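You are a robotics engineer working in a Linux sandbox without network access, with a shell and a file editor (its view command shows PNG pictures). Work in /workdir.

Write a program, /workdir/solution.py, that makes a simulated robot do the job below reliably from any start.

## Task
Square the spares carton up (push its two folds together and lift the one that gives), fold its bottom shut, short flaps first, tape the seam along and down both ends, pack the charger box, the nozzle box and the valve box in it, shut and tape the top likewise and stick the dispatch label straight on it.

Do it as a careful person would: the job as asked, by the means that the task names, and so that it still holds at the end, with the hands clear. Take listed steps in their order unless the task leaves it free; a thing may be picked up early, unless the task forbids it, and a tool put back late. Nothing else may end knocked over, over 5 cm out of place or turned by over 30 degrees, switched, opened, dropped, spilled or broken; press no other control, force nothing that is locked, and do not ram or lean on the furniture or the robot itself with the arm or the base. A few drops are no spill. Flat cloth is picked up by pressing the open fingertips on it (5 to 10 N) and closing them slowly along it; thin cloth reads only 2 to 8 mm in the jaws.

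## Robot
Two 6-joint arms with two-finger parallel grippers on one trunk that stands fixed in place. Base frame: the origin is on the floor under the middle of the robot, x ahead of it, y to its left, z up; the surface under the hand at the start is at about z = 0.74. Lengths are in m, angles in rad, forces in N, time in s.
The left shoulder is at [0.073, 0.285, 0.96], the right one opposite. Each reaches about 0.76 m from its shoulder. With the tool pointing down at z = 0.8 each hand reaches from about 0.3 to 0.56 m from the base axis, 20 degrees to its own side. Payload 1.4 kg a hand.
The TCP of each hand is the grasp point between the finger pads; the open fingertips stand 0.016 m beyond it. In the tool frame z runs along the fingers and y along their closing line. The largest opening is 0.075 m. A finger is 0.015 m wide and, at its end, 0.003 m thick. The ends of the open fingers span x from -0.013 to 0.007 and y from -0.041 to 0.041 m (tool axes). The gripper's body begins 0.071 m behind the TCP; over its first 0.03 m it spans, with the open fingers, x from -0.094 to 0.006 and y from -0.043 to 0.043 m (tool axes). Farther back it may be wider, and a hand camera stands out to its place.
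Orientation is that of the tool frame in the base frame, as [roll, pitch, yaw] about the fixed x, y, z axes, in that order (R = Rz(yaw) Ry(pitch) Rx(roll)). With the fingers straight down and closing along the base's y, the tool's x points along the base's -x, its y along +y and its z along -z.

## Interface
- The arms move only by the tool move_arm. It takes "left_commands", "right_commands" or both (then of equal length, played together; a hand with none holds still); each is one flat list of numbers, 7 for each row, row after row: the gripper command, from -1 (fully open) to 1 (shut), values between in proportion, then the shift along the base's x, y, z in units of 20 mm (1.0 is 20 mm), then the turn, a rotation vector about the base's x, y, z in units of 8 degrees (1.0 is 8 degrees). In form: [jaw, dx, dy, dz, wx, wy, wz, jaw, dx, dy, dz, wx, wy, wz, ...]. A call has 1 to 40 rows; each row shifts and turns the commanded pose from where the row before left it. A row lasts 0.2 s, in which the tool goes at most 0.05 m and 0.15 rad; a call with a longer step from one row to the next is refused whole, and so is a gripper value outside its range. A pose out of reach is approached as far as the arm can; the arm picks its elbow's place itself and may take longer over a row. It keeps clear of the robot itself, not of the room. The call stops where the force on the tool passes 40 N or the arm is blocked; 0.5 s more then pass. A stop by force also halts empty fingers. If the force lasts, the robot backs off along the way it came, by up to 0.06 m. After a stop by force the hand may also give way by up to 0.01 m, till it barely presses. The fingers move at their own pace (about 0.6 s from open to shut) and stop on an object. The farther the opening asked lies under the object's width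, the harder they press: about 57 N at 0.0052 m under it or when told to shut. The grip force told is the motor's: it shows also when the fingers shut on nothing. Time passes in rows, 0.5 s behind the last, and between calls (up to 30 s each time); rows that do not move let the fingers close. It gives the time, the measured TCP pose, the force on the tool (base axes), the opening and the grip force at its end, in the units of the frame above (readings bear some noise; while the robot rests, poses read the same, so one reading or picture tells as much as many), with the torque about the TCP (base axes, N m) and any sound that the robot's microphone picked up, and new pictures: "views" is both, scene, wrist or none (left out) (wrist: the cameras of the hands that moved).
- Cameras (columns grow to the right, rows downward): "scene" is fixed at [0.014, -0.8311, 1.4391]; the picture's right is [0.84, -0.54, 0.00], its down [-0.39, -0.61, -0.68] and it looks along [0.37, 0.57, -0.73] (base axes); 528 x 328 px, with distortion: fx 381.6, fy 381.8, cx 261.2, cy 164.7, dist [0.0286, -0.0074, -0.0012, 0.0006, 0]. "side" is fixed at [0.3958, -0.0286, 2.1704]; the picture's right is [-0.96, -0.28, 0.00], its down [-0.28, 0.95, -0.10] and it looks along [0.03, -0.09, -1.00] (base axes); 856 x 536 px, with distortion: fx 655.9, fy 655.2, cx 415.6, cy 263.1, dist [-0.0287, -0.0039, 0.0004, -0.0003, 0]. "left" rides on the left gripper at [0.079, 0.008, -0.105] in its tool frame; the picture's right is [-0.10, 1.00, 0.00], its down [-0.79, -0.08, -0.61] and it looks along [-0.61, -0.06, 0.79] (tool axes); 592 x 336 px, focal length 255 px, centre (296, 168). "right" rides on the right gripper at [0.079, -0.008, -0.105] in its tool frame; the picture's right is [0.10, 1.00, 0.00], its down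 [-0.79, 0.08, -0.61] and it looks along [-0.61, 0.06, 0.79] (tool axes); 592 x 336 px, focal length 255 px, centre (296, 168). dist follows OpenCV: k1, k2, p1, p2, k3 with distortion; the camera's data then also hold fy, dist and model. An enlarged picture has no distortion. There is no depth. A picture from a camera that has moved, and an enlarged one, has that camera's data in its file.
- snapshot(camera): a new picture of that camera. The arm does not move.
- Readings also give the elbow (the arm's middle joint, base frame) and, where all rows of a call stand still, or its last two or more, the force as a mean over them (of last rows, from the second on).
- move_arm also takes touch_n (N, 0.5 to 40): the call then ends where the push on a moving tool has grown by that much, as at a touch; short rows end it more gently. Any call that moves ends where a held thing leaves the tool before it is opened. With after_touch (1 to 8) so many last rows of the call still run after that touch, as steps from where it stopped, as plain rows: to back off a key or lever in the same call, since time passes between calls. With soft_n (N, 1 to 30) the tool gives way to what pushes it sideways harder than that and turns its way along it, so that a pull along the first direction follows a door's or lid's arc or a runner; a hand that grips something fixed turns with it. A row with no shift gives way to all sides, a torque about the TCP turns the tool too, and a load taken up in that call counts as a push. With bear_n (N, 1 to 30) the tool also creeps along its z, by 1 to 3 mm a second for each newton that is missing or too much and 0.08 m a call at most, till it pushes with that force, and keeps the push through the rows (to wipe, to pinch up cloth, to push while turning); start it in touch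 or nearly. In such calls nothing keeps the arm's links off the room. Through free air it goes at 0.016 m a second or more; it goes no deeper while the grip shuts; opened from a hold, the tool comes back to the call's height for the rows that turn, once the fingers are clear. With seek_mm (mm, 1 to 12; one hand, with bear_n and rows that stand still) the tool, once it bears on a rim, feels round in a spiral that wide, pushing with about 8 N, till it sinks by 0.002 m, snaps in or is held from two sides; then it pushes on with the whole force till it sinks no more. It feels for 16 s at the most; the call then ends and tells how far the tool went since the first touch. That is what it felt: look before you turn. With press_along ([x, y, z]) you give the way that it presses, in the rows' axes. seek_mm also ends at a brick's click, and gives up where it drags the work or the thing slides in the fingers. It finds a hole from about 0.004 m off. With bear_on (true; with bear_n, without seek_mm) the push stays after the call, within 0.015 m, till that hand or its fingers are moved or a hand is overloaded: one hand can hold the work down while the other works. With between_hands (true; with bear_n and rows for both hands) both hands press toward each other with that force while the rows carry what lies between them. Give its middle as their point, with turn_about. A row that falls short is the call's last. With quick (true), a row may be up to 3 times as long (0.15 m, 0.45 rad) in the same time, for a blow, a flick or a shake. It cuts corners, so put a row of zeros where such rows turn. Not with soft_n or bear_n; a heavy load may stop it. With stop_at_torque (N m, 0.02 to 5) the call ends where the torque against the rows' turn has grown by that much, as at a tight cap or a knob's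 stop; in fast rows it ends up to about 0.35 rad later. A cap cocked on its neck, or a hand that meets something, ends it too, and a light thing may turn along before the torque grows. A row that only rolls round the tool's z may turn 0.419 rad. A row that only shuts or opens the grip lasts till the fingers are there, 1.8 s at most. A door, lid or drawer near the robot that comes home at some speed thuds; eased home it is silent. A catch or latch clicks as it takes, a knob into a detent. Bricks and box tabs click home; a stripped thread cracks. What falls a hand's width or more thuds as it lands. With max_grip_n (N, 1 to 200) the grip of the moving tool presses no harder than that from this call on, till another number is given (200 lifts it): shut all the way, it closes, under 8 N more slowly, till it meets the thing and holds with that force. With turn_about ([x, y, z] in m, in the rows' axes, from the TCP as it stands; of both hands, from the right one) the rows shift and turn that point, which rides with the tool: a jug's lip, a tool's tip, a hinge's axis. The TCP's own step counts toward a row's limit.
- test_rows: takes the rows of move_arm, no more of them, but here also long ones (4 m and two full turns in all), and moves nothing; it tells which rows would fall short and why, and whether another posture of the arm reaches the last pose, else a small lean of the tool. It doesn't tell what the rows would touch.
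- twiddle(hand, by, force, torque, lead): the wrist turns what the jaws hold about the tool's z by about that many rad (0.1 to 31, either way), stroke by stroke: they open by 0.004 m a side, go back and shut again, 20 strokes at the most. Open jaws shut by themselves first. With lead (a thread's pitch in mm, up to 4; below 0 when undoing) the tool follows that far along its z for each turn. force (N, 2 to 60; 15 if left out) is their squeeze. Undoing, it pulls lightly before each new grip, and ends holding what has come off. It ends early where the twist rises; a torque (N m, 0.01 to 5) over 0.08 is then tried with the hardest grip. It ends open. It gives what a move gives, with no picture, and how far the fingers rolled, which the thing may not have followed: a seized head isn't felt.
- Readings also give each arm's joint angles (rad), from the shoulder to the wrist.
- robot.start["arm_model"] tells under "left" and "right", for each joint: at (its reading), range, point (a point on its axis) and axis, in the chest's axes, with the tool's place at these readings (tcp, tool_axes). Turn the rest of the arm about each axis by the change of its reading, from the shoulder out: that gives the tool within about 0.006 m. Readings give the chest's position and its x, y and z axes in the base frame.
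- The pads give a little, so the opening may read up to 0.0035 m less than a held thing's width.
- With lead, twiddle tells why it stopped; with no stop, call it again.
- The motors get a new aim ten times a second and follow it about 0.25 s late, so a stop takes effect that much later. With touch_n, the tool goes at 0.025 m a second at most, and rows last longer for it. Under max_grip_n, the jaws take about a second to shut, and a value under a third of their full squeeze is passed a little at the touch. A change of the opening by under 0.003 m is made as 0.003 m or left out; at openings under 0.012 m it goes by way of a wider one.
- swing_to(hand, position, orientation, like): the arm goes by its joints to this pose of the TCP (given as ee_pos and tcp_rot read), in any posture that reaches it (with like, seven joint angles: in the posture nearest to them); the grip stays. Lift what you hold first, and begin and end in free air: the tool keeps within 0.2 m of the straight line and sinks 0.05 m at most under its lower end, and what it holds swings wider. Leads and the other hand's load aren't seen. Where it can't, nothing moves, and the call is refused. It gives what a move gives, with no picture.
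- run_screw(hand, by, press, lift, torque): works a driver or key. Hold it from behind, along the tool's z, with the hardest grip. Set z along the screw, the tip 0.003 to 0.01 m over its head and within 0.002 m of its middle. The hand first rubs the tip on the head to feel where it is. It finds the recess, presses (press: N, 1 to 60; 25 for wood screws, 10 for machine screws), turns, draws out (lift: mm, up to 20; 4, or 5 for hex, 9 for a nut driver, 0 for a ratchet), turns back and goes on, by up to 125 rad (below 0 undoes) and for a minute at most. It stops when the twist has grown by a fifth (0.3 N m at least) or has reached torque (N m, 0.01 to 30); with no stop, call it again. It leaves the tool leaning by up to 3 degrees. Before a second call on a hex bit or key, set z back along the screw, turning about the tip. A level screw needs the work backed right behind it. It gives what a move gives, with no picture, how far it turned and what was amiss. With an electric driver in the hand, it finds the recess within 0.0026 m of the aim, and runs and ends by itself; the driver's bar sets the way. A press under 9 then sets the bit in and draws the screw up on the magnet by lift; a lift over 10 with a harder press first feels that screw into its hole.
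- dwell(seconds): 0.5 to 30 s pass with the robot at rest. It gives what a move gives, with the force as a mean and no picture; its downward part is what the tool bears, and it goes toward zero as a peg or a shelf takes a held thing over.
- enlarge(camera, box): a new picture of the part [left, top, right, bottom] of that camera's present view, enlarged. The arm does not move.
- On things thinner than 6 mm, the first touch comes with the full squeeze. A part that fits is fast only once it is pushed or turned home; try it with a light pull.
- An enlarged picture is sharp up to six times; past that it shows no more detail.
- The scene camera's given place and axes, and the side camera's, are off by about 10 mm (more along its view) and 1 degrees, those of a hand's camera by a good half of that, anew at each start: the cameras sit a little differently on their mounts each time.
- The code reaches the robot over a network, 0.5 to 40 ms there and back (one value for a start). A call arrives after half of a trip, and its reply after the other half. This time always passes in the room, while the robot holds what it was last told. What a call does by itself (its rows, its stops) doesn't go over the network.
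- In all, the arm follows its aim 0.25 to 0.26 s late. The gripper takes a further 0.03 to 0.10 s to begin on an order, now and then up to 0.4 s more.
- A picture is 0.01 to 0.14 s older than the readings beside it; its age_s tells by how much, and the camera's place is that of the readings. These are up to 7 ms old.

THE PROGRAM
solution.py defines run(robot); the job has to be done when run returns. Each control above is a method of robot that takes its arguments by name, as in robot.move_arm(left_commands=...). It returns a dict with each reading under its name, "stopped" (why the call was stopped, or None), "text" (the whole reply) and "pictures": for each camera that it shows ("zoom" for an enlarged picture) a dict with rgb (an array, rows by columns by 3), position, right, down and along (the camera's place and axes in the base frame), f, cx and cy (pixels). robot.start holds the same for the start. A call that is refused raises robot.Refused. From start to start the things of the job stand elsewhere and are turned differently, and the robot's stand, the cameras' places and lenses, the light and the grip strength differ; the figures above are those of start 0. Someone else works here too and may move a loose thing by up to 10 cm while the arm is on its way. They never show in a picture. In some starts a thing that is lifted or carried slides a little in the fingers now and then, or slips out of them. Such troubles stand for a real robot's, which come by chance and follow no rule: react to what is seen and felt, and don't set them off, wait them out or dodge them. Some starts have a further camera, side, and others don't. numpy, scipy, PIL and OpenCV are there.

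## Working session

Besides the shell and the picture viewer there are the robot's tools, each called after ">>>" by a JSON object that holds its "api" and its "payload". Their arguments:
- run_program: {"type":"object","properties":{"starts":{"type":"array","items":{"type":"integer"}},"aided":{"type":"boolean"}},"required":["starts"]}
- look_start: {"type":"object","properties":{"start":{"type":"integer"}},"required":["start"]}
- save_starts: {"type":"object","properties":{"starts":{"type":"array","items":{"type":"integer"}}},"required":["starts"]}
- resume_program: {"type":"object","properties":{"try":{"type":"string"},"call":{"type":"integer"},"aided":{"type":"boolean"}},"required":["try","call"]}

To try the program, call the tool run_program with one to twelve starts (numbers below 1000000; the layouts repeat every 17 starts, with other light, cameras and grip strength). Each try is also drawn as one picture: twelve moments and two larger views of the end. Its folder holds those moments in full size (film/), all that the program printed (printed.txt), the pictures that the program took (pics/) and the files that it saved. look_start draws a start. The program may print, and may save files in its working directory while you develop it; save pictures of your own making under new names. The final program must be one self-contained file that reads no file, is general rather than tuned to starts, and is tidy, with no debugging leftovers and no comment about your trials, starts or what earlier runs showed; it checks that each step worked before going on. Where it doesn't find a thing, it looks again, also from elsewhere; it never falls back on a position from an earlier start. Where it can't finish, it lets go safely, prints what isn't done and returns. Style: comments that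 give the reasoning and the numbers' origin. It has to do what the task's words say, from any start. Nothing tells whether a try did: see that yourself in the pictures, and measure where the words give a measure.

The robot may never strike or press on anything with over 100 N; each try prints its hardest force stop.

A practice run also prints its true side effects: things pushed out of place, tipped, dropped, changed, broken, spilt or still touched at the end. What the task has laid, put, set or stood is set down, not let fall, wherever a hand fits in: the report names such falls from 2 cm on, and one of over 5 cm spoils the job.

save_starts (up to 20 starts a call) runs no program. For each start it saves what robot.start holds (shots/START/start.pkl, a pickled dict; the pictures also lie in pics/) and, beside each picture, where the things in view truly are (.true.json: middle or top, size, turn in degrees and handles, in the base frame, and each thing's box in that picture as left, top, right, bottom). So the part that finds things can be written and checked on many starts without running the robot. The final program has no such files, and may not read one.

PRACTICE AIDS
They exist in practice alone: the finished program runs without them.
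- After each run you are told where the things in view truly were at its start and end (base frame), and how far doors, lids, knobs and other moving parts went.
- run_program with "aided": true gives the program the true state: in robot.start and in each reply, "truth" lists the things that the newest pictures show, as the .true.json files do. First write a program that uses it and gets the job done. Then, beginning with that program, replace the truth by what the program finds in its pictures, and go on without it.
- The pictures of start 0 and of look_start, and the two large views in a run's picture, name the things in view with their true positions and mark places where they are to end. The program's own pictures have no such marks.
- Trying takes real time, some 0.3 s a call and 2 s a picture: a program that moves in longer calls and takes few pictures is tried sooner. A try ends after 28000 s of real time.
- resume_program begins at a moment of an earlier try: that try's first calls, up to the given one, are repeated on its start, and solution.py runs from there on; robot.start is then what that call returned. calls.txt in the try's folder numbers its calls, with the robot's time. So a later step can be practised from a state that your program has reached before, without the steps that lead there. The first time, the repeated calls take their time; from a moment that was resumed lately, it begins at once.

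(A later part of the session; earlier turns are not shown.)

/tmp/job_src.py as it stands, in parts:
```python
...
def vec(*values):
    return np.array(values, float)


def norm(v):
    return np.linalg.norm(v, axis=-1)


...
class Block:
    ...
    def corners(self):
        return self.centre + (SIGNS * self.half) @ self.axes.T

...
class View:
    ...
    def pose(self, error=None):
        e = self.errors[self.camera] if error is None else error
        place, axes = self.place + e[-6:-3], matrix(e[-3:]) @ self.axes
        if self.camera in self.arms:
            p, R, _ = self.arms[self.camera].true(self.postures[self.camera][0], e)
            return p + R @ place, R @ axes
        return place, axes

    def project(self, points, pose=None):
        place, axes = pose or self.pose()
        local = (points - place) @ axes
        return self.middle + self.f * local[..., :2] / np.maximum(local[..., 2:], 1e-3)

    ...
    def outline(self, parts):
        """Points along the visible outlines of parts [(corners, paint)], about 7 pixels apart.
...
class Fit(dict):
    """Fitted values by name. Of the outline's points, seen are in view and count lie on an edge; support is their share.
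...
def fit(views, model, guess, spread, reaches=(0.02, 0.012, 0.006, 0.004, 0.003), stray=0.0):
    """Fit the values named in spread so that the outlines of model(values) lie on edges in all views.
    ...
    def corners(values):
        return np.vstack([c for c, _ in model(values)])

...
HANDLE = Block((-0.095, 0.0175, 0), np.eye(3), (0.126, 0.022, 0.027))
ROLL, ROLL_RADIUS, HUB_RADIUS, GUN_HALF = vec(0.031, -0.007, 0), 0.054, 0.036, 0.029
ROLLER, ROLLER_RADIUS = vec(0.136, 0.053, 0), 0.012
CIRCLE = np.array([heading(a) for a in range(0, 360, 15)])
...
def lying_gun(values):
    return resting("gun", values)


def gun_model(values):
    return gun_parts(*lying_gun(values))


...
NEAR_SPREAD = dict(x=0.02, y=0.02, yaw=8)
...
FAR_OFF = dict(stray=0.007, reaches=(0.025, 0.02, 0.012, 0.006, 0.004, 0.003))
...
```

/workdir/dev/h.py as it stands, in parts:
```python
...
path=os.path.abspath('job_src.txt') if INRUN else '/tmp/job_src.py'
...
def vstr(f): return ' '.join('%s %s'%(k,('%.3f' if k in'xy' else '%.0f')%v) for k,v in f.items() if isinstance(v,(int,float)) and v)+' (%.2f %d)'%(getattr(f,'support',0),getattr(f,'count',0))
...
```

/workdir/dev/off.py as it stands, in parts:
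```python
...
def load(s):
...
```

```bash
cd /workdir; cat src/e_look.py
```

```text
# ---------------------------------------------------------------------------------------------
# Keeping track of the bench
# ---------------------------------------------------------------------------------------------

PARKED = vec(-0.3, -1.0, 2.2, 1.3, 1.57, 0)     # drawn back over its own mount, out of the fixed cameras' way
BODY = [Block((-0.04, 0, 1.1), np.eye(3), (0.16, 0.16, 0.9)), Block((0.055, 0, 0.87), np.eye(3), (0.23, 0.91, 0.05))]   # pole and plate
# Till the bench has been seen, the arms stay above anything low on it, and off its far part where tall things stand.
UNSEEN = [Block((0.5, 0, TABLE), np.eye(3), (0.6, 2, 0.2)), Block((0.9, 0, 0.8), np.eye(3), (0.72, 2, 0.6))]
NEAR_SPREAD = dict(x=0.02, y=0.02, yaw=8)
# Away from the carton, on which they were calibrated, the cameras disagree by up to 20 mm.
FAR_OFF = dict(stray=0.007, reaches=(0.025, 0.02, 0.012, 0.006, 0.004, 0.003))
LOOSE = ("gun", *BOXES)


class Bench:
    """The robot, its cameras, and where everything is believed to be."""

    def __init__(self, robot):
        self.rig = Rig(robot)
        self.arms = self.rig.arms
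        pictures = robot.start["pictures"]
        self.errors = {name: self.arms[name].error if name in HANDS else np.zeros(6) for name in pictures}
        self.gains = {name: np.ones(3) for name in pictures}        # these take out each camera's colour cast
        self.first = {name: View(name, picture, self) for name, picture in pictures.items()}
        self.things, self.unseen, self.table_edges = {}, UNSEEN, None
        self.packed, self.taped = [], 0     # the boxes in the carton, and how many seams are taped
        self.first_box = None               # how far right of the carton's middle the first box lies
        self.taken = None                   # what a hand has taken up: its name, the hand, where it lay, and the pick
        self.fallen = set()                 # things whose place is only a guess
        self.maybe = []                     # other values that the carton may have, should the present step go wrong
        self.hidden = {}                    # which flaps did not show at the last look, and so kept their values
        self.whim = 0.0                     # chance costs in the plans, so that a step is not tried again in just the same way
        self.gun_home = self.gun_left = None
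        self.label = None                   # the left hand's grasp on the label while it has it
        self.stuck, self.rubbed = 0, False  # on which side of the seam the label lies, and whether it is rubbed down

    def other(self, hand):
        return self.arms[HANDS[hand == "left"]]

    def blocks(self, *without):
        return BODY + self.unseen + [b for name, values in self.things.items() if name not in without for b in obstacle(name, values)]

    def travel(self, hand, goal, *without, **options):
        self.rig.travel(hand, goal, self.blocks(*without), **options)

    def park(self, *hands):
        for hand in hands:
            if norm(self.arms[hand].aim - PARKED) > 0.1:
                self.travel(hand, PARKED)

    def room(self, points, *without):
        """The least gap from each set of points to the things on the bench."""
        spheres = np.concatenate([points, 0 * points[..., :1]], -1)
        return np.min([block.gap(spheres).min(-1) for block in self.blocks(*without)], axis=0)

    def on_table(self, points):
        """How far inside the table's edges each point lies."""
        return -(points[..., :2] @ self.table_edges[:, :2].T + self.table_edges[:, 2]).max(-1)

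    def eases(self, hand, ways, *without, touched=(), beside=None):
        """How well a hand can take each of these waypoints: 1 with 0.3 rad and 15 mm to spare, below 0 not at all.
        Its fingertips may touch the blocks in touched; the other hand takes the waypoints in beside meanwhile, or else is parked."""
        arm, other = self.arms[hand], self.other(hand)
        q, spare = map(np.array, zip(*map(arm.joints, ways)))
        strain = vec(*[norm(arm.give(posture) @ way.push) if way.push.any() else 0 for posture, way in zip(q, ways)])
        ease = np.minimum(arm.ease(q, spare) / 0.3, 1 - (strain - 0.7 * STRAIN) / STRAIN * 1.5)
        if ease.max() < -0.3:
            return ease - 3
        gap = self.rig.clearance(hand, q, self.blocks(*without), ways[0].jaw, touched)
        between = sphere_gap(arm.bulk(ways), other.bulk(beside)) if beside else sphere_gap(arm.spheres(q, ways[0].jaw), other.spheres(PARKED, OPEN, False))
        gap = np.minimum(gap, between - 0.015)        # both arms stray
        return np.minimum(np.minimum(ease, gap / 0.015), 1) - 3 * (ease < -0.3)

    def comfort(self, *arguments, **options):
        return self.eases(*arguments, **options).min()

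    @staticmethod
    def require(ease, what):
        """The arms are modelled about 10 mm too fat, so a plan is only refused beyond that."""
        if ease < -0.7:
            raise Trouble("there is no room to " + what)

    def plan_turns(self, hand, path, options, cartons, beside=None):
        """Tool axes for each waypoint of path(axes), from the options [(cost, axes)], so that the hand has room beside
        the carton (as it is at each waypoint) and turns little. Gives them, and the least ease on the way."""
        costs, axes = map(np.array, zip(*options))
        paths = [path([R] * len(cartons)) for R in axes]
        turns = np.arccos(np.clip((np.einsum("aij,bij->ab", axes, axes) - 1) / 2, -1, 1))
        total, eases, before = np.zeros(len(axes)), [], []
        for i, carton in enumerate(cartons):
            eases.append(self.eases(hand, [p[i] for p in paths], "carton", touched=carton.blocks(), beside=beside and beside[i] and [beside[i]]))
            through = total + 0.5 * turns + 3 * turns ** 2
            before.append(through.argmin(1))
            total = through.min(1) + costs + (1 - eases[-1]) ** 2
        chosen = [total.argmin()]
        for links in before[:0:-1]:
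            chosen.insert(0, links[chosen[0]])
        return axes[chosen], min(ease[i] for ease, i in zip(eases, chosen))

    def choose(self, score, options, steady=False):
        """Of the options (each with its cost first), the one that scores best after its cost, and its score."""
        best, best_score, best_net = None, -np.inf, -np.inf
        whims = self.rig.random.random(len(options)) * (0 if steady else self.whim)
        for cost, *option in sorted([(cost + whim, *rest) for whim, (cost, *rest) in zip(whims, options)], key=lambda o: o[0]):
            if 1 - cost <= best_net:
                break
            value = score(*option)
            if value - cost > best_net:
                best, best_score, best_net = option, value, value - cost
        return best, best_score

    def snap(self, hand):
        """A picture from a hand's camera. It is older than its readings, so the arm has to be at rest."""
        for _ in range(3):
            before = self.arms[hand].q
            picture = self.rig.call("snapshot", camera=hand)["pictures"][hand]
            if np.abs(self.arms[hand].q - before).max() < 0.002:
                break
            self.rig.call("dwell", seconds=0.5)
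        return View(hand, picture, self)

    def zooms(self, point, radius):
        """Enlarged pictures round a point, from each fixed camera that has it in view."""
        views = []
        for name, view in self.first.items():
            uv = view.project(point)
            if name not in HANDS and ((uv > 0) & (uv < view.size)).all():
                half = min(view.f * radius / norm(point - view.place) / view.size[1], 0.5) * view.size
                uv = np.clip(uv, half, view.size - half)
                reply = self.rig.call("enlarge", camera=name, box=[int(v) for v in (*(uv - half), *(uv + half))])
                views.append(View(name, reply["pictures"]["zoom"], self))
        return views

    def vantages(self, hand, target, distances, heights=(45, 60, 78)):
        """Free postures in which the hand's camera has the target in the upper part of its picture, above the fingers."""
        arm, camera = self.arms[hand], self.first[hand]
        postures = []
        for distance in distances:
            for height in heights:
                for around in range(0, 360, 20):
                    sight = heading(around) * cos(height) - Z * sin(height)
                    for roll in range(-90, 91, 30):
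                        R = frame(sight, heading(around - 90)) @ turn(Z, roll) @ turn(X, -8) @ camera.axes.T
                        q, spare = arm.joints(Way(target - sight * distance - R @ camera.place, R))
                        if arm.ease(q, spare) > 0.1 and abs(q[0]) < 1.5:
                            postures.append(q)
        postures = np.reshape(postures, (-1, 6))
        postures = postures[self.rig.clearance(hand, postures, self.blocks()) > 0.035]
        if not len(postures):
            raise Trouble(f"the {hand} hand finds no place to look from")
        return postures

    def look(self, hand, target, distance=0.3, count=1, heights=(45, 60, 78), side=np.zeros(3)):
        """Pictures of the target from count places: the handiest one (on this side), and then others well apart from it."""
        arm = self.arms[hand]
        postures = self.vantages(hand, target, (distance, distance * 1.25), heights)
        p, R, _ = arm.true(postures)
        sights = unit(target - p - R @ self.first[hand].place)
        views, cost = [], 8 * np.maximum(sights @ side, -0.6)
        for _ in range(count):
            best = np.argmin(cost + norm(postures - arm.aim))
            self.travel(hand, postures[best])
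            views.append(self.snap(hand))
            cost += 8 * np.maximum(0, 0.6 - norm(sights - sights[best]))
        return views

    def find_flat(self, views):
        """The flat carton: a tan rectangle whose upper layer has its slots 35 mm from the middle, toward the left fold."""
        size = (LENGTH + WIDTH, LONG_WALL + 2 * FLAP)
        score, x, y, yaw = rectangles(views, "card in any light", TABLE + 0.008, size, 0.03, wanted=1)[0]
        return flat_carton(x, y, yaw) if score > 0.35 else None

    def slots_first(self, views, values):
        """The flat carton's values, turned by half a turn if its slots lie on the other side."""
        carton, dark = Carton(values), []
        for along in (-0.035, 0.035):
            points = carton.centre + Z * 0.006 + np.outer(np.r_[-0.12:-0.06:8j, 0.06:0.12:8j], carton.w) + carton.u * along
            lines = points[:, None] + np.linspace(-0.012, 0.012, 25)[:, None] * carton.u
            shades = np.vstack([sample(np.float32(v.rgb[..., 0]), v.project(lines[v.sees(points)])) for v in views])
            dark.append(np.mean(1 - shades.min(1) / (np.median(shades, axis=1) + 1)))
        return dict(values, yaw=wrap(values["yaw"] + 180 * (dark[1] > dark[0])))

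    def balance(self, views, carton):
        """Set each camera's gains so that the flat carton shows in the same colour to all."""
        points = Carton(carton).points()
        for camera in {view.camera for view in views}:
            pixels = [(view.rgb, view.project(points[view.sees(points)]).astype(int)) for view in views if view.camera == camera]
            colours = np.vstack([rgb[uv[:, 1], uv[:, 0]] + 1.0 for rgb, uv in pixels])
            if len(colours) > 100:
                self.gains[camera] = np.clip(CARD / np.median(colours / colours[:, 1:2], axis=0), 0.8, 1.25)

    def calibrate(self):
        """Find the errors of both arms and all cameras, with the flat carton as the target."""
        self.park(*HANDS)
        middle = vec(0.45, -0.2, TABLE)
        views = self.zooms(middle, 1.0)
        carton = self.find_flat(views) or self.find_flat(views + self.look("right", middle, 0.4, 3))
        if not carton:
            raise Trouble("the flat carton was not found")
        middle = Carton(carton).centre
        self.park(*HANDS)
        views = self.zooms(middle, 0.3)
        for hand in HANDS[::-1]:
            # Twelve postures as unlike as can be show each joint's error to about 2 mm at the fingers.
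            postures = self.vantages(hand, middle, (0.28, 0.36, 0.44), (38, 50, 65, 80))
            chosen = [postures[np.argmin(norm(postures - self.arms[hand].aim))]]
            while len(chosen) < 12:
                chosen.append(postures[np.argmax(np.min([norm((postures - q) * vec(2, 1.5, 1, 1, 1, 0.7)) for q in chosen], 0))])
            while chosen:
                self.travel(hand, chosen.pop(np.argmin(norm(chosen - self.arms[hand].aim))))
                views.append(self.snap(hand))
            self.park(hand)
        self.balance(views, carton)
        spread = dict(x=0.03, y=0.03, yaw=6, **{v.camera: ERROR_SPREAD if v.camera in HANDS else FIXED_SPREAD for v in views})
        for reaches in ((0.05, 0.04, 0.025, 0.012), (0.05, 0.025, 0.012, 0.006, 0.004, 0.003)):
            carton = fit(views, carton_model, dict(carton, **{name: 0 * e for name, e in self.errors.items()}), spread, reaches)
            support, carton = carton.support, self.slots_first(views, flat_carton(carton["x"], carton["y"], carton["yaw"]))
        return support, carton, views

    def candidates(self, name, views, rest):
        """Rough places at which a thing may be, from maps of its paint."""
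        if name == "leaflet":
            return [search(views[::4], leaflet_model, dict(x=0.8, y=-0.2, yaw=0), 0.22, 35, 0.02)]
        if name == "feeder":
            found = rectangles(views, "white", TABLE + FEEDER[2], LABEL, wanted=4)
            return [dict(x=x, y=y, yaw=a) for _, x, y, yaw in found for a in (yaw, yaw + 180)]
        _, axes = resting(name, dict(x=0, y=0, yaw=0, rest=rest))
        if name == "gun":
            found = rectangles(views, "red", TABLE + 0.038, (0.126, 0.028), wanted=2)
            return [dict(zip("xy", vec(x, y, 0) - turn(Z, a) @ axes @ HANDLE.centre), yaw=a, rest=rest)
                    for _, x, y, yaw in found for a in (yaw, yaw + 180)]
        # A box lies on a free part of the table; one that has slipped out of a hand may also have landed on the feeder.
        size, grounds = np.abs(axes) @ BOXES[name][0], {0: np.minimum(self.map_gaps("leaflet", "feeder", "gun"), self.on_table(PLAN)) > 0.015}
        if name in self.fallen:
            grounds[FEEDER[2]] = self.map_gaps("feeder") < 0
        return [dict(name=name, x=x, y=y, yaw=a, rest=rest, raised=raised) for raised, allowed in grounds.items()
                for _, x, y, yaw in rectangles(views, BOXES[name][1], TABLE + raised + size[2], size[:2], allowed=allowed, wanted=4) for a in (yaw, yaw + 90)]

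    def map_gaps(self, *names):
        """How far each cell of the map is from the feet of these things, as far as they have been found."""
        points = np.dstack([PLAN, np.full(PLAN.shape[:2], TABLE + 0.03), np.zeros(PLAN.shape[:2])])
        return np.min([np.ones(PLAN.shape[:2])] + [b.gap(points) for name in names if name in self.things for b in obstacle(name, self.things[name])], 0)

    def find(self, name, views, screens, rests=(0,)):
        """Find a thing anywhere in these views; None if nothing fits well. In doubt, it rests in the proper way."""
        for view in views:
            view.screens = screens
        fits = [fit(views, MODELS[name], guess, NEAR_SPREAD, **FAR_OFF) for rest in rests for guess in self.candidates(name, views, rest)]
        best = max(fits, key=lambda found: found.merit() * (0.9 if found.get("rest") else 1))
        self.note_find(name, views, fits)
        return best if best.support > 0.35 and best.count > 25 else None

    def refit(self, name, views, *variants, **spread):
        """Bring a thing's values up to date, from the last ones or variants of them. If it was moved, it is sought 13 cm round.
        Gives whether it was found."""
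        model, spread = MODELS[name], dict(NEAR_SPREAD, **spread)
        guesses = [dict(self.things[name], **variant) for variant in variants or [{}]]
        for view in views:
            view.screens = self.blocks(name)
        fitting = partial(fit, views, model, spread=spread, **({} if name == "carton" else FAR_OFF))
        best = max(map(fitting, guesses), key=Fit.merit)
        if best.support < (0.6 if name == "carton" else 0.75) and best.seen > 20:
            best = max([best] + [fitting(search(views, model, guess, 0.13, 40)) for guess in guesses], key=Fit.merit)
        if name == "carton" and not best["lying"]:
            best = fit(views, model, self.read_flaps(views, best), dict(spread, shear=5 * (not best["sealed"])))
        # Shaded walls show few edges against the floor, so little support is enough where the thing is just as it was expected.
        expected = best.count > 60 and norm(apart(self.things[name], best)[:2]) < 0.008
        if best.support > (0.25 if expected else 0.3 if best.count > 100 else 0.4) and best.count > 20:
            self.things[name] = best
        return self.things[name] is best

    def read_flaps(self, views, values):
        """The carton's values with its upper flaps' angles measured by their free edges, which show even against other card."""
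        angles = np.arange(-70, 126, 1.5)
        for name in FLAPS[::-1]:
            carton = Carton(values)
            _, along, _, length, _ = carton.wall(name)
            hinge, out, normal = carton.flap(name, angles[:, None])
            score, edge = -np.abs(angles - values[name]) / 12, out * (FLAP - 0.001)
            for view in views:
                screens, view.screens = view.screens, view.screens + carton.blocks(name)
                for side in (-1, 1):
                    ends = [hinge + normal * side * BOARD / 2 + along * s * (length / 2 - 0.002) for s in (-1, 1)]
                    score += view.contrast(ends[0] + edge, ends[1] + edge) + 0.3 * sum(view.contrast(end + 0.3 * edge, end + edge) for end in ends)
                # Where a flap would show against the table or the room, the paint has to be card.
                face = hinge + (out * FLAP * 0.85)[:, None] + np.linspace(-0.45, 0.45, 16)[:, None] * along * length
                score -= (view.sees(face) * (1 - sample(view.paint("card"), view.project(face)))).sum(1)
                view.screens = screens
            self.hidden[name] = score.max() < 5     # an edge in plain view scores 15 to 50
            if not self.hidden[name]:
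                values = dict(values, **{name: angles[score.argmax()]})
        return values

    def centre(self, name):
        return np.mean([block.centre for block in obstacle(name, self.things[name])], axis=0)

    def glance(self, target, *hands):
        """A last look before a touch, from where the hands are: has somebody moved the target or a thing near it?
        Small changes of the target are taken over. Gives how far off that place the first hand sees it.
        When a step is tried again, all has just been looked at from elsewhere, so a poor view here does not stop it."""
        views = [self.snap(hand) for hand in hands] + self.zooms(self.centre(target), 0.3)
        near = [name for name in self.things if name in LOOSE and norm(self.centre(name) - self.centre(target)) < 0.45]
        stray = np.zeros(3)
        for name in dict.fromkeys([target] + near):
            before = self.things[name]
            if not self.refit(name, views):
                if name == target and not self.whim:
                    raise Trouble(f"the {name} is not where it was")
                continue
            after = self.things[name]
            shift = np.hypot(after["x"] - before["x"], after["y"] - before["y"])
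            if shift > 0.015 or abs(after["yaw"] - before["yaw"]) > 12 if name == target else shift > 0.03 and after.count > 50:
                raise Trouble(f"the {name} was moved")
            if name == target:
                stray = after.strays[hands[0]]
            else:
                self.things[name] = before
        return stray

    def see_held(self, hand, grasp, parts):
        """Measure how a thing sits in the jaws: it can slide along them and turn about their closing line. Gives the grasp as it is."""
        def model(values):
            origin, axes = held(values)
            return parts(p + R @ origin, R @ axes)

        arm = self.arms[hand]
        views = [self.snap(hand)] + self.zooms(arm.here().p, 0.2)
        if not arm.holds():
            raise Trouble(f"the {hand} hand has lost its hold")
        p, R, _ = arm.true()
        for view in views:
            view.screens = self.blocks()
        near = fit(views, model, grasp, dict(slid=vec(0.008, 0.001, 0.006), turned=vec(0.02, 0.05, 0.02)))
        slips = [dict(grasp, slid=grasp["slid"] + X * along, turned=grasp["turned"] + Y * angle)
                 for along, angle in ((0, 0), (0.02, 0), (0.04, 0), (-0.02, 0), (0, 0.3), (0, -0.3), (0, 0.55), (0, -0.55))]
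        far = max((fit(views, model, slip, dict(slid=vec(0.015, 0.001, 0.008), turned=vec(0.02, 0.15, 0.02))) for slip in slips), key=Fit.merit)
        best = far if far.support > near.support + 0.17 else near       # a small box's outline also fits tolerably in wrong poses
        self.note_gun(best, views, hand)
        return best if best.support > 0.35 else grasp

    def refresh(self, *names):
        """Look for these things anew, each with the hand on its side."""
        for hand in HANDS:
            own = [name for name in names if (self.centre(name)[1] < -0.2) == (hand == "right") and name not in self.fallen]
            for count in (2, 3):
                if own:
                    middle = np.mean([self.centre(name) for name in own], axis=0)
                    views = self.look(hand, middle, 0.32, count) + self.zooms(middle, 0.3)
                    own = [name for name in own if not self.refit(name, views)]
            self.fallen.update(own)
        for name in self.fallen.intersection(names):
            self.seek(name)

    def seek(self, name):
        """Look for a thing that may lie any way up: first near where it is believed to be, then all over the table."""
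        views = []
        for spots in ([self.centre(name)[:2]], [(0.3, -0.5), (0.55, -0.5), (0.6, -0.2), (0.3, 0.1), (0.55, 0.1)]):
            for x, y in spots:
                hand = "left" if y > -0.15 else "right"
                with suppress(Trouble):
                    self.park(self.other(hand).name)
                    views += self.look(hand, vec(x, y, TABLE), 0.34, 4 if len(spots) == 1 else 2) + self.zooms(vec(x, y, TABLE), 0.35)
            found = views and self.find(name, views, self.blocks(name), range(len(RESTS[name])))
            if found:
                self.things[name] = found
                self.fallen.remove(name)
                return
        raise Trouble(f"the {name} was not found")

    def find_table(self, views):
        """The table's edges: the hull of the large patches of its paint. The floor shows greenish here and there, in small ones."""
        for view in views:
            view.screens = BODY
        _, patch = cv2.connectedComponents(cv2.morphologyEx(np.uint8(plan_view(views, "table", TABLE)[0] > 0.7), cv2.MORPH_OPEN, np.ones((7, 7))))
        area = np.bincount(patch.ravel()) * CELL ** 2
        self.table_edges = ConvexHull(PLAN[(patch > 0) & (area[patch] > 0.04)]).equations

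    def survey(self):
        """Calibrate, then find the table's edge and everything on the table."""
        for enough in (0.7, 0.6, 0.5):      # a poor fit means that the carton was moved meanwhile, or that the light is bad
            support, carton, views = self.calibrate()
            self.note("calibrated", support, truth=False)
            if support > enough:
                break
        else:
            raise Trouble("the cameras could not be calibrated")
        self.things["carton"] = carton
        for view in views:
            view.maps.pop("robot", None)
        middle = Carton(carton).centre
        views = views[::2] + self.zooms(middle, 1.0)
        self.find_table(views)
        for hand, names, spots in (("right", ("leaflet", "gun"), [(0.45, -0.6), (0.65, -0.3)]),
                                   ("left", ("feeder", *BOXES), [(0.35, 0.12), (0.55, 0.15)])):
            for count in (1, 3):
                missing = [name for name in names if name not in self.things]
                if missing:
                    views += [v for spot in spots for v in self.look(hand, vec(*spot, TABLE), 0.36, count)]
                for name in missing:
                    found = self.find(name, views, BODY)
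                    if found:
                        self.things[name] = found
            self.park(hand)
        self.find_table(views)
        missing = [name for name in MODELS if name not in self.things]
        if missing:
            raise Trouble("not found: " + ", ".join(missing))
        self.unseen = []
```

```bash
cd /workdir; cat src/c_vision.py; grep -n "note_find" -A14 dev/h.py | head -50; ls runs/098_start18 | head -60
```

```text
# ---------------------------------------------------------------------------------------------
# Seeing: models made of convex parts are laid over the pictures, and fitted by their outlines
# ---------------------------------------------------------------------------------------------

FIXED_SPREAD = np.repeat([0.012, 0.018], 3)     # a fixed camera is off by about 10 mm and 1 degree
# Hue (degrees), saturation and brightness of each paint. Glare pales a colour but keeps its hue.
PAINTS = {"card": ((23, 52), (0.17, 2), 0.10), "table": ((95, 182), (0.10, 2), 0.05),
          "blue": ((209, 245), (0.24, 2), 0.20), "orange": ((6, 27), (0.30, 2), 0.20),
          "red": ((-25, 12), (0.28, 2), 0.15), "roll": ((22, 46), (0.36, 2), 0.12),
          "white": ((-999, 999), (-1, 0.19), 0.50), "bright white": ((-999, 999), (-1, 0.19), 0.70),
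          "card in any light": ((15, 75), (0.10, 2), 0.10)}
CARD = vec(1.21, 1, 0.71)                       # red, green and blue of the carton in a neutral light


def ramp(value, at, width):
    return np.clip((value - at) / width + 0.5, 0, 1)


def sample(image, uv, outside=0.0):
    return map_coordinates(image, [uv[..., 1], uv[..., 0]], order=1, cval=outside)


class View:
    """One picture (without distortion), and the posture that the robot had in it."""

    def __init__(self, camera, picture, bench):
        self.camera, self.arms, self.errors, self.gains = camera, bench.arms, bench.errors, bench.gains
        self.rgb = np.asarray(picture["rgb"], np.uint8)
        self.size = np.array(self.rgb.shape[1::-1])
        self.f, self.middle = picture["f"], vec(picture["cx"], picture["cy"])
        self.postures = {name: (arm.q, arm.width) for name, arm in self.arms.items()}
        self.place = np.array(picture["position"], float)
        self.axes = Rotation.from_matrix(np.column_stack([picture[k] for k in ("right", "down", "along")])).as_matrix()
        if camera in HANDS:     # a hand's camera is kept in tool axes
            p, R = self.arms[camera].chain(self.arms[camera].q)[:2]
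            self.place, self.axes = (self.place - p) @ R, R.T @ self.axes
        self.maps, self.screens = {}, []        # screens: the other things, which may hide what is sought

    def pose(self, error=None):
        e = self.errors[self.camera] if error is None else error
        place, axes = self.place + e[-6:-3], matrix(e[-3:]) @ self.axes
        if self.camera in self.arms:
            p, R, _ = self.arms[self.camera].true(self.postures[self.camera][0], e)
            return p + R @ place, R @ axes
        return place, axes

    def project(self, points, pose=None):
        place, axes = pose or self.pose()
        local = (points - place) @ axes
        return self.middle + self.f * local[..., :2] / np.maximum(local[..., 2:], 1e-3)

    def paint(self, name):
        """How much each pixel looks like this paint, 0 to 1; "thing" is all that is not table."""
        if name == "thing":
            return 1 - self.paint("table")
        if name not in self.maps:
            # Where a colour has burnt out, its cast is lost too.
            rgb = np.float32(np.where(self.rgb < 250, np.minimum(self.rgb * self.gains[self.camera], 255), 255) / 255)
            hue, saturation, value = cv2.split(cv2.cvtColor(cv2.GaussianBlur(rgb, (0, 0), 0.7), cv2.COLOR_RGB2HSV))
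            hue = (hue + 60) % 360 - 60
            (h0, h1), (s0, s1), v0 = PAINTS[name]
            self.maps[name] = (ramp(hue, h0, 6) * ramp(hue, h1, -6) * ramp(saturation, s0, 0.08)
                               * ramp(saturation, s1, -0.08) * ramp(value, v0, 0.08))
        return self.maps[name]

    def sees(self, points, border=4):
        """Which points lie in the picture with nothing in front of them."""
        place, axes = pose = self.pose()
        if "robot" not in self.maps:
            u, v = np.meshgrid(*[np.arange(2, n + 4, 4) for n in self.size])
            rays = unit(np.dstack([(np.dstack([u, v]) - self.middle) / self.f, np.ones(u.shape)]) @ axes.T)
            spheres = np.vstack([self.arms[name].spheres(q, width, False) for name, (q, width) in self.postures.items()]
                                + [beads((-0.04, 0, 0.75), (-0.04, 0, 1.5), 0.05, 0.05, 14)])
            depth = np.full(u.shape, 9.0)
            for centre, radius in zip(spheres[:, :3] - place, spheres[:, 3] + 0.002):
                if norm(centre) > radius + 0.03:    # nearer than that is the camera's own stalk
                    depth[rays @ centre > np.sqrt(centre @ centre - radius ** 2)] = norm(centre) - radius
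            if self.camera in self.arms:            # the rail of the fingers crosses the bottom of a hand's picture
                depth[(v > 252) & (np.abs(u - self.middle[0]) < 200)] = 0
            self.maps["robot"] = depth
        uv = self.project(points, pose)
        cell = (np.clip(uv, 0, self.size - 1) // 4).astype(int)
        seen = ((uv > border) & (uv < self.size - 1 - border)).all(-1) & (self.maps["robot"][cell[..., 1], cell[..., 0]] > norm(points - place))
        return seen & ~np.any([block.hides(place, points) for block in self.screens], axis=0)

    def contrast(self, a, b):
        """How clearly an edge shows along the lines from a to b (rows of points), summed over those that are in view.
        Each counts from -0.4 (no edge) to 0.6."""
        if "slope" not in self.maps:
            shade = np.log(cv2.GaussianBlur(np.float32(self.rgb[..., 0]), (0, 0), 1.0) + 15)
            self.maps["slope"] = [cv2.Sobel(shade, -1, *order) / 8 for order in ((1, 0), (0, 1))]
        points = a[..., None, :] + np.linspace(0.06, 0.94, 16)[:, None] * (b - a)[..., None, :]
        uv = self.project(points)
        across = unit(uv[..., -1:, :] - uv[..., :1, :] + 1e-9)[..., ::-1] * vec(1, -1)
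        slope = np.abs(sum(sample(m, uv) * across[..., k] for k, m in enumerate(self.maps["slope"])))
        return ((slope / (slope + 0.03) - 0.4) * self.sees(points)).sum(-1)

    def outline(self, parts):
        """Points along the visible outlines of parts [(corners, paint)], about 7 pixels apart.
        Each is a mix of two corners (a row of weights), with its outward direction and its paint."""
        place = self.pose()[0]
        corners = np.vstack([c for c, _ in parts])
        cones, weights, normals, paints, first = [], [], [], [], 0
        for points, paint in parts:
            # The faces of the hull of a part and the camera that meet at the camera graze the part's outline.
            hull = ConvexHull(np.vstack([points, place]), qhull_options="QJ")
            grazing = (hull.simplices == len(points)).any(1)
            cones.append((hull.equations[grazing, :3], paint))
            for (i, j, _), normal in zip(np.sort(hull.simplices[grazing]), cones[-1][0]):
                count = min(int(self.f * norm(unit(points[i] - place) - unit(points[j] - place)) / 7 + 0.5), 30)
                mix = np.zeros((count, len(corners)))
                mix[:, first + i] = (np.arange(count) + 0.5) / max(count, 1)
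                mix[:, first + j] = 1 - mix[:, first + i]
                weights += [mix]
                normals += [normal] * count
                paints += [paint] * count
            first += len(points)
        weights, normals, paints = np.vstack(weights), np.reshape(normals, (-1, 3)), np.array(paints, str)
        points = weights @ corners
        keep = self.sees(points)
        for pixels in (1.5, 4):     # no other part of the same paint may lie just outside
            rays = unit(points - place) + normals * pixels / self.f
            for planes, paint in cones:
                keep &= ~((rays @ planes.T < 0).all(1) & (paints == paint))
        return weights[keep], normals[keep], paints[keep]

    def edges(self, uv, outward, paints, reach):
        """Seek the end of the paint within reach pixels of each point; gives how far out it lies, and whether it was found."""
        span = int(reach.max(initial=0)) + 4
        steps = np.arange(-span, span + 1)
        line = uv[:, None] + steps[:, None] * outward[:, None]
        amount = np.zeros(line.shape[:2])
        for paint in set(paints):
            amount[paints == paint] = sample(self.paint(paint), line[paints == paint], np.nan)
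        inside = (amount[:, :-6] + amount[:, 1:-5] + amount[:, 2:-4]) / 3
        outside = (amount[:, 4:-2] + amount[:, 5:-1] + amount[:, 6:]) / 3
        drop, far = np.nan_to_num(inside - outside), np.abs(steps[3:-3]) / reach[:, None]
        best = np.argmax(np.where(far <= 1, drop - 0.3 * far, -9), 1)
        found, offset = drop[np.arange(len(uv)), best] > 0.5, steps[3:-3][best].astype(float)
        # Finer than a pixel: the colour's share of the inside colour, summed across the edge.
        for _ in range(2):
            line = uv[:, None] + (offset[:, None] + np.arange(-2.5, 2.6, 0.5))[..., None] * outward[:, None]
            colour = np.stack([sample(self.rgb[..., k].astype(np.float32), line) for k in range(3)], -1)
            colour = colour - 0.8 * colour.mean(-1, keepdims=True)      # shadows hug edges, so brightness counts little
            colour = colour - colour[:, -2:].mean(1, keepdims=True)
            step = colour[:, :2].mean(1, keepdims=True)
            share = np.clip((colour * step).sum(-1) / ((step ** 2).sum(-1) + 1), 0, 1)
            offset += np.clip(share[:, 2:-2].sum(1) * 0.5 - 1.75, -1, 1)
        return offset, found


class Fit(dict):
    """Fitted values by name. Of the outline's points, seen are in view and count lie on an edge; support is their share.
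    strays tells by how much each camera sees the thing off that place."""
    support, count, seen, strays = 0.0, 0, 0, {}

    def merit(self):
        return self.support * min(self.count, 150)


def fit(views, model, guess, spread, reaches=(0.02, 0.012, 0.006, 0.004, 0.003), stray=0.0):
    """Fit the values named in spread so that the outlines of model(values) lie on edges in all views.
    A camera's name among them stands for that camera's errors. Each round seeks edges within its reach (m).
    With stray, each view may see the thing off its place by about that much."""
    guess = {**guess, **dict.fromkeys(views, np.zeros(3))}
    spread = {**spread, **dict.fromkeys(views if stray else (), np.full(3, stray))}
    sizes = [np.size(s) for s in spread.values()]
    names, scale = [name for name, size in zip(spread, sizes) for _ in range(size)], np.hstack(list(spread.values()))

    def unpack(x):
        changes = np.split(x * scale, np.cumsum(sizes)[:-1])
        return Fit({**guess, **{k: guess[k] + d.reshape(np.shape(guess[k])) for k, d in zip(spread, changes)}})

    def corners(values):
        return np.vstack([c for c, _ in model(values)])

    cameras = {view.camera for view in views}
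    x = np.zeros(len(scale))
    for reach in reaches:
        values = unpack(x)
        parts, now = model(values), corners(values)
        nudged = [unpack(x + 0.01 * e) for e in np.eye(len(x))]
        moves = {i: corners(nudged[i]) - now for i, name in enumerate(names) if name not in cameras and name not in views}
        rows, misses, ranges, seen = [np.zeros((0, len(x)))], [[]], [[]], 0
        for view in views:
            if view.camera in spread:
                view.errors[view.camera][:] = values[view.camera]
            pose = view.pose()
            weights, normals, paints = view.outline([(c + values[view], paint) for c, paint in parts])
            points = weights @ now + values[view]
            uv, outward = view.project(points, pose), unit((normals @ pose[1])[:, :2])
            pixels = np.clip(reach * view.f / norm(points - pose[0]), 2.5, 50)
            offset, found = view.edges(uv, outward, paints, pixels)
            weights, points, outward, uv, seen = weights[found], points[found], outward[found], uv[found], seen + len(found)
            row = np.zeros((len(uv), len(x)))
            for i, name in enumerate(names):
                if name in (view, view.camera) or i in moves:
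                    shift = weights @ moves[i] if i in moves else nudged[i][view] - values[view]
                    after = view.project(points + shift, view.pose(nudged[i][name]) if name == view.camera else pose)
                    row[:, i] = ((after - uv) * outward).sum(1) / 0.01
            rows.append(row), misses.append(offset[found]), ranges.append(pixels[found])
        J, miss, slack = np.vstack(rows), np.hstack(misses), np.hstack(ranges) / 4
        step = np.zeros(len(x))
        for widen in (4, 2, 1, 1):
            # Points far off count less. Neighbours share their errors, so one counts as 3 pixels unsure.
            weight = 1 / (9 + slack ** 2) / (1 + ((miss - J @ step) / (slack * widen)) ** 2)
            step = np.linalg.solve(J.T @ (J * weight[:, None]) + np.eye(len(x)), J.T @ (miss * weight) - x)
        x = x + step
    result = unpack(x)
    result.count = int((np.abs(miss - J @ step) < np.maximum(3.5 * slack - 0.7, 1.5)).sum())
    result.support, result.seen, result.strays = result.count / max(seen, 1), seen, {view.camera: result.pop(view) for view in views}
    for camera in cameras & set(spread):
        views[0].errors[camera][:] = result[camera]
    return result


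def search(views, model, guess, span, twist, step=0.012):
    """The x, y and yaw within span and twist of guess at which the model's paint best fills its outline and ends there."""
    parts, middle = model(guess), vec(guess["x"], guess["y"], 0)
    shifts = np.stack(np.meshgrid(*[np.arange(-span, span + 1e-6, step)] * 2, [0]), -1).reshape(-1, 1, 3)
    turns = np.arange(-twist, twist + 1, 5)
    scores = np.zeros((len(turns), len(shifts)))
    for view in views:
        weights, normals, paints = (a[::2] for a in view.outline(parts))
        points, pose = weights @ np.vstack([c for c, _ in parts]) - middle, view.pose()
        for i, angle in enumerate(turns):
            for out in vec(-2, -0.8, 0.8, 2) * step:
                uv = view.project(middle + shifts + (points + out * normals) @ turn(Z, angle).T, pose)
                for paint in set(paints):
                    scores[i] -= np.sign(out) * sample(view.paint(paint), uv[:, paints == paint], 0.3).sum(1) / max(len(points), 20)
    i, j = np.unravel_index(scores.argmax(), scores.shape)
    return dict(guess, x=guess["x"] + shifts[j, 0, 0], y=guess["y"] + shifts[j, 0, 1], yaw=guess["yaw"] + turns[i])


CELL = 0.004
PLAN = np.stack(np.meshgrid(np.arange(0.05, 0.95, CELL), np.arange(-0.95, 0.6, CELL), indexing="ij"), -1)


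def plan_view(views, paint, height):
    """A map of the table from above: how much of the paint the views show on a level plane, and how many see each cell."""
    points = np.dstack([PLAN, np.full(PLAN.shape[:2], height)])
    total, count = np.zeros((2,) + PLAN.shape[:2])
    for view in views:
        # Grazing views smear tall things far across the plane.
        seen = view.sees(points) & (unit(points - view.pose()[0])[..., 2] < -0.4)
        total[seen] += sample(view.paint(paint), view.project(points[seen]))
        count += seen
    return total / np.maximum(count, 1), count


def rectangles(views, paint, height, size, rim=0.012, allowed=True, wanted=3):
    """The best places [(score, x, y, yaw)] for a level rectangle of this paint, with none of it on a rim round it."""
    amount, count = plan_view(views, paint, height)
    evidence = np.float32((2 * amount - 1) * (count > 0))
    reach = int((norm(size) / 2 + 1.5 * rim) / CELL)
    offsets = np.stack(np.meshgrid(*[np.arange(-reach, reach + 1) * CELL] * 2, indexing="ij"), -1)
    yaws, scores = np.arange(-180, 0, 6), []
    for yaw in yaws:
        beyond = (np.abs(offsets @ turn(Z, yaw)[:2, :2]) - np.divide(size, 2)).max(-1)
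        inner, outer = beyond < 0, (beyond >= 0) & (beyond < rim)
        scores.append(cv2.filter2D(evidence, -1, np.float32(0.6 * inner / inner.sum() - 0.4 * outer / outer.sum()), borderType=cv2.BORDER_CONSTANT))
    best, which = np.where(allowed, np.max(scores, 0), -1), np.argmax(scores, 0)
    found = []
    for _ in range(wanted):
        cell = np.unravel_index(best.argmax(), best.shape)
        found.append((best[cell], *PLAN[cell], yaws[which[cell]]))
        best[norm(PLAN - PLAN[cell]) < min(size)] = -1
    return found

192:def note_find(b,name,views,fits):
193-    if len({f.get('rest') for f in fits})<2: return
194-    d=b.rig.robot; best={}
195-    for f in sorted(fits,key=Fit.merit): best[f['rest']]=f
196-    t=d.T.get('red tape gun' if name=='gun' else name) or {}
197-    d.log('find',name,*['r%d %.3f,%.3f,%.0f (%.2f %d);'%(r,f['x'],f['y'],wrap(f['yaw']),f.support,f.count) for r,f in sorted(best.items())],'| truth',t.get('centre'),t.get('yaw'),t.get('tilt'))
198-    if INRUN:
199-        for v in views: v.maps={}
200-        pickle.dump((name,fits,views,d.T),open(f'find_{d.n}{name[0]}.pkl','wb'))
201:Bench.note_find=note_find
202-Bench.note_why=lambda b,*a,**k: b.rig.robot.log('   ',why(b,*a,**k))
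calls.txt
film
film.png
find_1021g.pkl
find_1032g.pkl
find_1063g.pkl
find_1093g.pkl
find_1124g.pkl
find_1135g.pkl
find_1166g.pkl
find_1196g.pkl
find_1227g.pkl
find_1238g.pkl
find_1269g.pkl
find_1299g.pkl
find_1330g.pkl
find_1341g.pkl
find_1372g.pkl
find_1402g.pkl
find_1433g.pkl
find_1445g.pkl
find_1476g.pkl
find_538g.pkl
find_578g.pkl
find_609g.pkl
find_620g.pkl
find_651g.pkl
find_681g.pkl
find_712g.pkl
find_723g.pkl
find_754g.pkl
find_784g.pkl
find_815g.pkl
find_826g.pkl
find_857g.pkl
find_887g.pkl
find_918g.pkl
find_929g.pkl
find_960g.pkl
find_990g.pkl
fit_102c.pkl
fit_1076c.pkl
fit_1082c.pkl
fit_1082n.pkl
fit_1082v.pkl
fit_108c.pkl
fit_1179c.pkl
fit_1185c.pkl
fit_1185n.pkl
fit_1185v.pkl
fit_123c.pkl
fit_1282c.pkl
fit_1288c.pkl
fit_1288n.pkl
fit_1288v.pkl
fit_128c.pkl
fit_1385c.pkl
fit_1391c.pkl
fit_1391n.pkl
fit_1391v.pkl
```

```bash
cd /workdir; cat > dev/flipshow.py <<'EOF'
import sys; sys.path.insert(0,'/workdir/dev')
from h import *
name,fits,views,T=pickle.load(open(sys.argv[1],'rb'))
best=max([f for f in fits if f['rest']==3],key=Fit.merit); print(vstr(best)); t=T['red tape gun']; print({k:t[k] for k in t if k!='box'})
tiles=[]
for v in views[:6]:
    o,A=lying_gun(best); c=v.project(o); s=v.f*0.2/norm(o-v.pose()[0]); k=210/s
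    M=np.array([[k,0,210-k*c[0]],[0,k,160-k*c[1]]]); im=cv2.warpAffine(v.rgb,M,(420,320))
    parts=gun_model(best); w,n,p=v.outline([(cc+best.strays.get(v.camera,0)*0,pp) for cc,pp in parts]); P=w@np.vstack([cc for cc,_ in parts])
    for (u,vv),pp in zip(v.project(P)*k+M[:,2],p): cv2.circle(im,(int(u),int(vv)),1,(0,255,255) if pp=='red' else (255,255,0),-1)
    tiles.append(im)
while len(tiles)<6: tiles.append(tiles[0]*0)
cv2.imwrite('/tmp/flip.png',np.vstack([np.hstack(tiles[:3]),np.hstack(tiles[3:])])[...,::-1])
# top-down rectification in gun axes at the height of the plate
out=[]
for v in views[:6]:
    o,A=lying_gun(best); g=np.stack(np.meshgrid(np.arange(-.18,.18,.001),np.arange(.10,-.10,-.001)),-1); P=o+np.dstack([g,np.full(g.shape[:2],.028)])@A.T
    uv=np.float32(v.project(P)); im=cv2.remap(v.rgb,uv[...,0],uv[...,1],cv2.INTER_LINEAR)
    for x in range(0,360,20): im[::4,x]=(255,255,0) if x==180 else (0,0,0)
    for y in range(0,200,20): im[y,::4]=(255,255,0) if y==100 else (0,0,0)
    out.append(cv2.resize(im,None,fx=1.7,fy=1.7))
while len(out)<6: out.append(out[0]*0)
cv2.imwrite('/tmp/flip2.png',np.vstack([np.hstack(out[i:i+2]) for i in(0,2,4)])[...,::-1])
EOF
python dev/flipshow.py runs/098_start18/find_578g.pkl; grep -l "rest 3" runs/*/log.txt
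```

```text
x 0.515 y -0.579 yaw 168 rest 3 (0.26 127)
{'name': 'red tape gun', 'centre': [0.522, -0.582, 0.767], 'size': [0.307, 0.125, 0.058], 'yaw': 168.0, 'tilt': 176, 'foot_top_z': [0.727, 0.808], 'handles': [[0.61, -0.618, 0.761]]}
runs/098_start18/log.txt
```

View /tmp/flip.png

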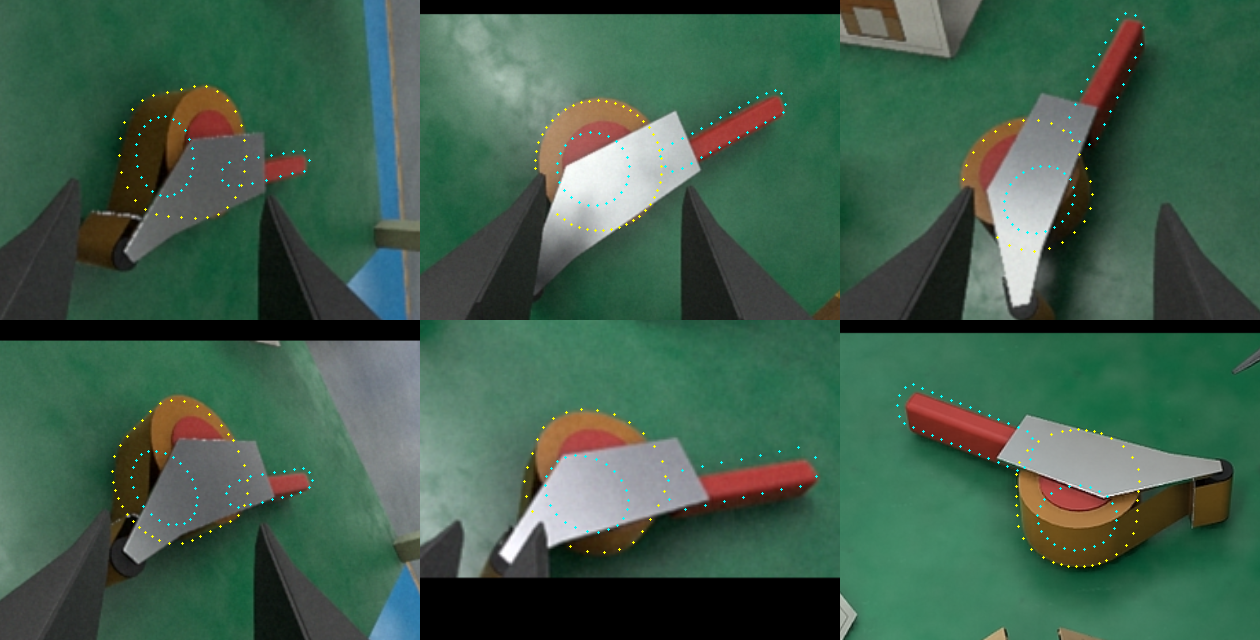

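View /tmp/flip2.png

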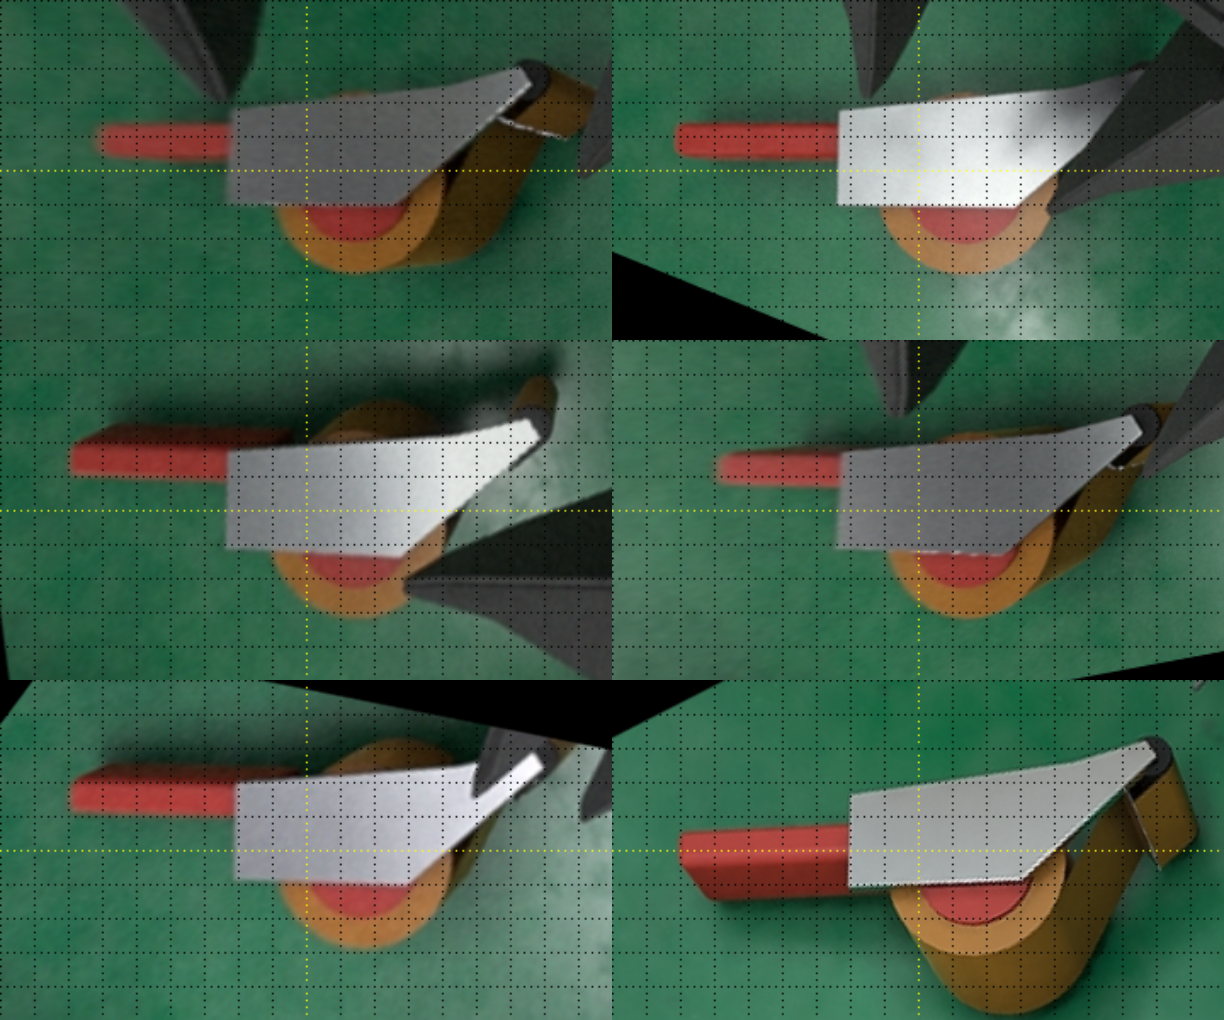

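```bash
cd /workdir; ls -l --time-style=full-iso runs/098_start*/log.txt runs/098_start*/job_src.txt | awk '{print $7,$9}'; cat > dev/fliptest.py <<'EOF'
import sys; sys.path.insert(0,'/workdir/dev')
from h import *
PLATE=np.array([(-0.044,-0.021,0.028),(0.058,-0.022,0.028),(0.133,0.05,0.028),(0.128,0.06,0.028),(-0.044,0.036,0.028)])
roll=np.vstack([ROLL + ROLL_RADIUS * CIRCLE + Z * z for z in (-0.025, 0.025)])
hub=ROLL+HUB_RADIUS*CIRCLE+Z*.025; hub=hub[hub[:,1]<-.021]
stub=np.minimum(HANDLE.corners(),vec(-.05,1,1))
V={'A':[(stub,'red'),(hub,'red'),(roll,'thing'),(PLATE,'thing'),(HANDLE.corners(),'thing')],
   'B':[(stub,'red'),(hub,'red'),(roll,'roll'),(PLATE,'thing'),(roll,'thing'),(HANDLE.corners(),'thing')],
   'C':[(stub,'red'),(hub,'red'),(PLATE,'thing'),(roll,'thing'),(HANDLE.corners(),'thing'),(np.vstack([ROLLER+ROLLER_RADIUS*CIRCLE[::3]+Z*z for z in(-.025,.025)]),'thing')]}
for f in sys.argv[1:]:
    name,fits,views,T=pickle.load(open(f,'rb')); best=max([f for f in fits if f['rest']==3],key=Fit.merit); o=[vstr(best)]
    for k,parts in V.items():
        def model(v):
            p,A=lying_gun(v); return [(p+c@A.T,paint) for c,paint in parts]
        g=dict(x=best['x']+.01,y=best['y']-.01,yaw=best['yaw']+4,rest=3)
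        o.append(k+' '+vstr(fit(views,model,g,NEAR_SPREAD,**FAR_OFF)))
    print(' | '.join(o))
EOF
python dev/fliptest.py runs/098_start18/find_{538,578,609,620}g.pkl
```

```text
02:02:42.176451255 runs/098_start18/job_src.txt
03:01:24.782898768 runs/098_start18/log.txt
02:02:37.361501012 runs/098_start21/job_src.txt
02:44:14.050861095 runs/098_start21/log.txt
02:02:41.188466534 runs/098_start26/job_src.txt
02:45:46.787125850 runs/098_start26/log.txt
02:02:16.255509530 runs/098_start27/job_src.txt
02:43:46.818860100 runs/098_start27/log.txt
02:02:15.572633011 runs/098_start37/job_src.txt
02:47:33.578868388 runs/098_start37/log.txt
02:02:43.020495975 runs/098_start40/job_src.txt
02:45:20.106863510 runs/098_start40/log.txt
02:02:16.032424963 runs/098_start46/job_src.txt
02:45:24.490863670 runs/098_start46/log.txt
02:02:15.715352772 runs/098_start48/job_src.txt
02:46:55.726867004 runs/098_start48/log.txt
x 0.513 y -0.579 yaw 169 rest 3 (0.41 86) | A x 0.516 y -0.580 yaw 169 rest 3 (0.59 172) | B x 0.516 y -0.580 yaw 169 rest 3 (0.57 209) | C x 0.516 y -0.580 yaw 169 rest 3 (0.57 175)
x 0.515 y -0.579 yaw 168 rest 3 (0.26 127) | A x 0.516 y -0.580 yaw 167 rest 3 (0.53 304) | B x 0.516 y -0.580 yaw 167 rest 3 (0.51 392) | C x 0.516 y -0.580 yaw 167 rest 3 (0.54 325)
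x 0.515 y -0.580 yaw 169 rest 3 (0.29 319) | A x 0.515 y -0.580 yaw 167 rest 3 (0.54 684) | B x 0.515 y -0.580 yaw 167 rest 3 (0.51 868) | C x 0.515 y -0.580 yaw 168 rest 3 (0.53 715)
x 0.515 y -0.579 yaw 168 rest 3 (0.29 131) | A x 0.516 y -0.580 yaw 167 rest 3 (0.55 297) | B x 0.516 y -0.580 yaw 167 rest 3 (0.51 377) | C x 0.516 y -0.580 yaw 167 rest 3 (0.56 327)
```

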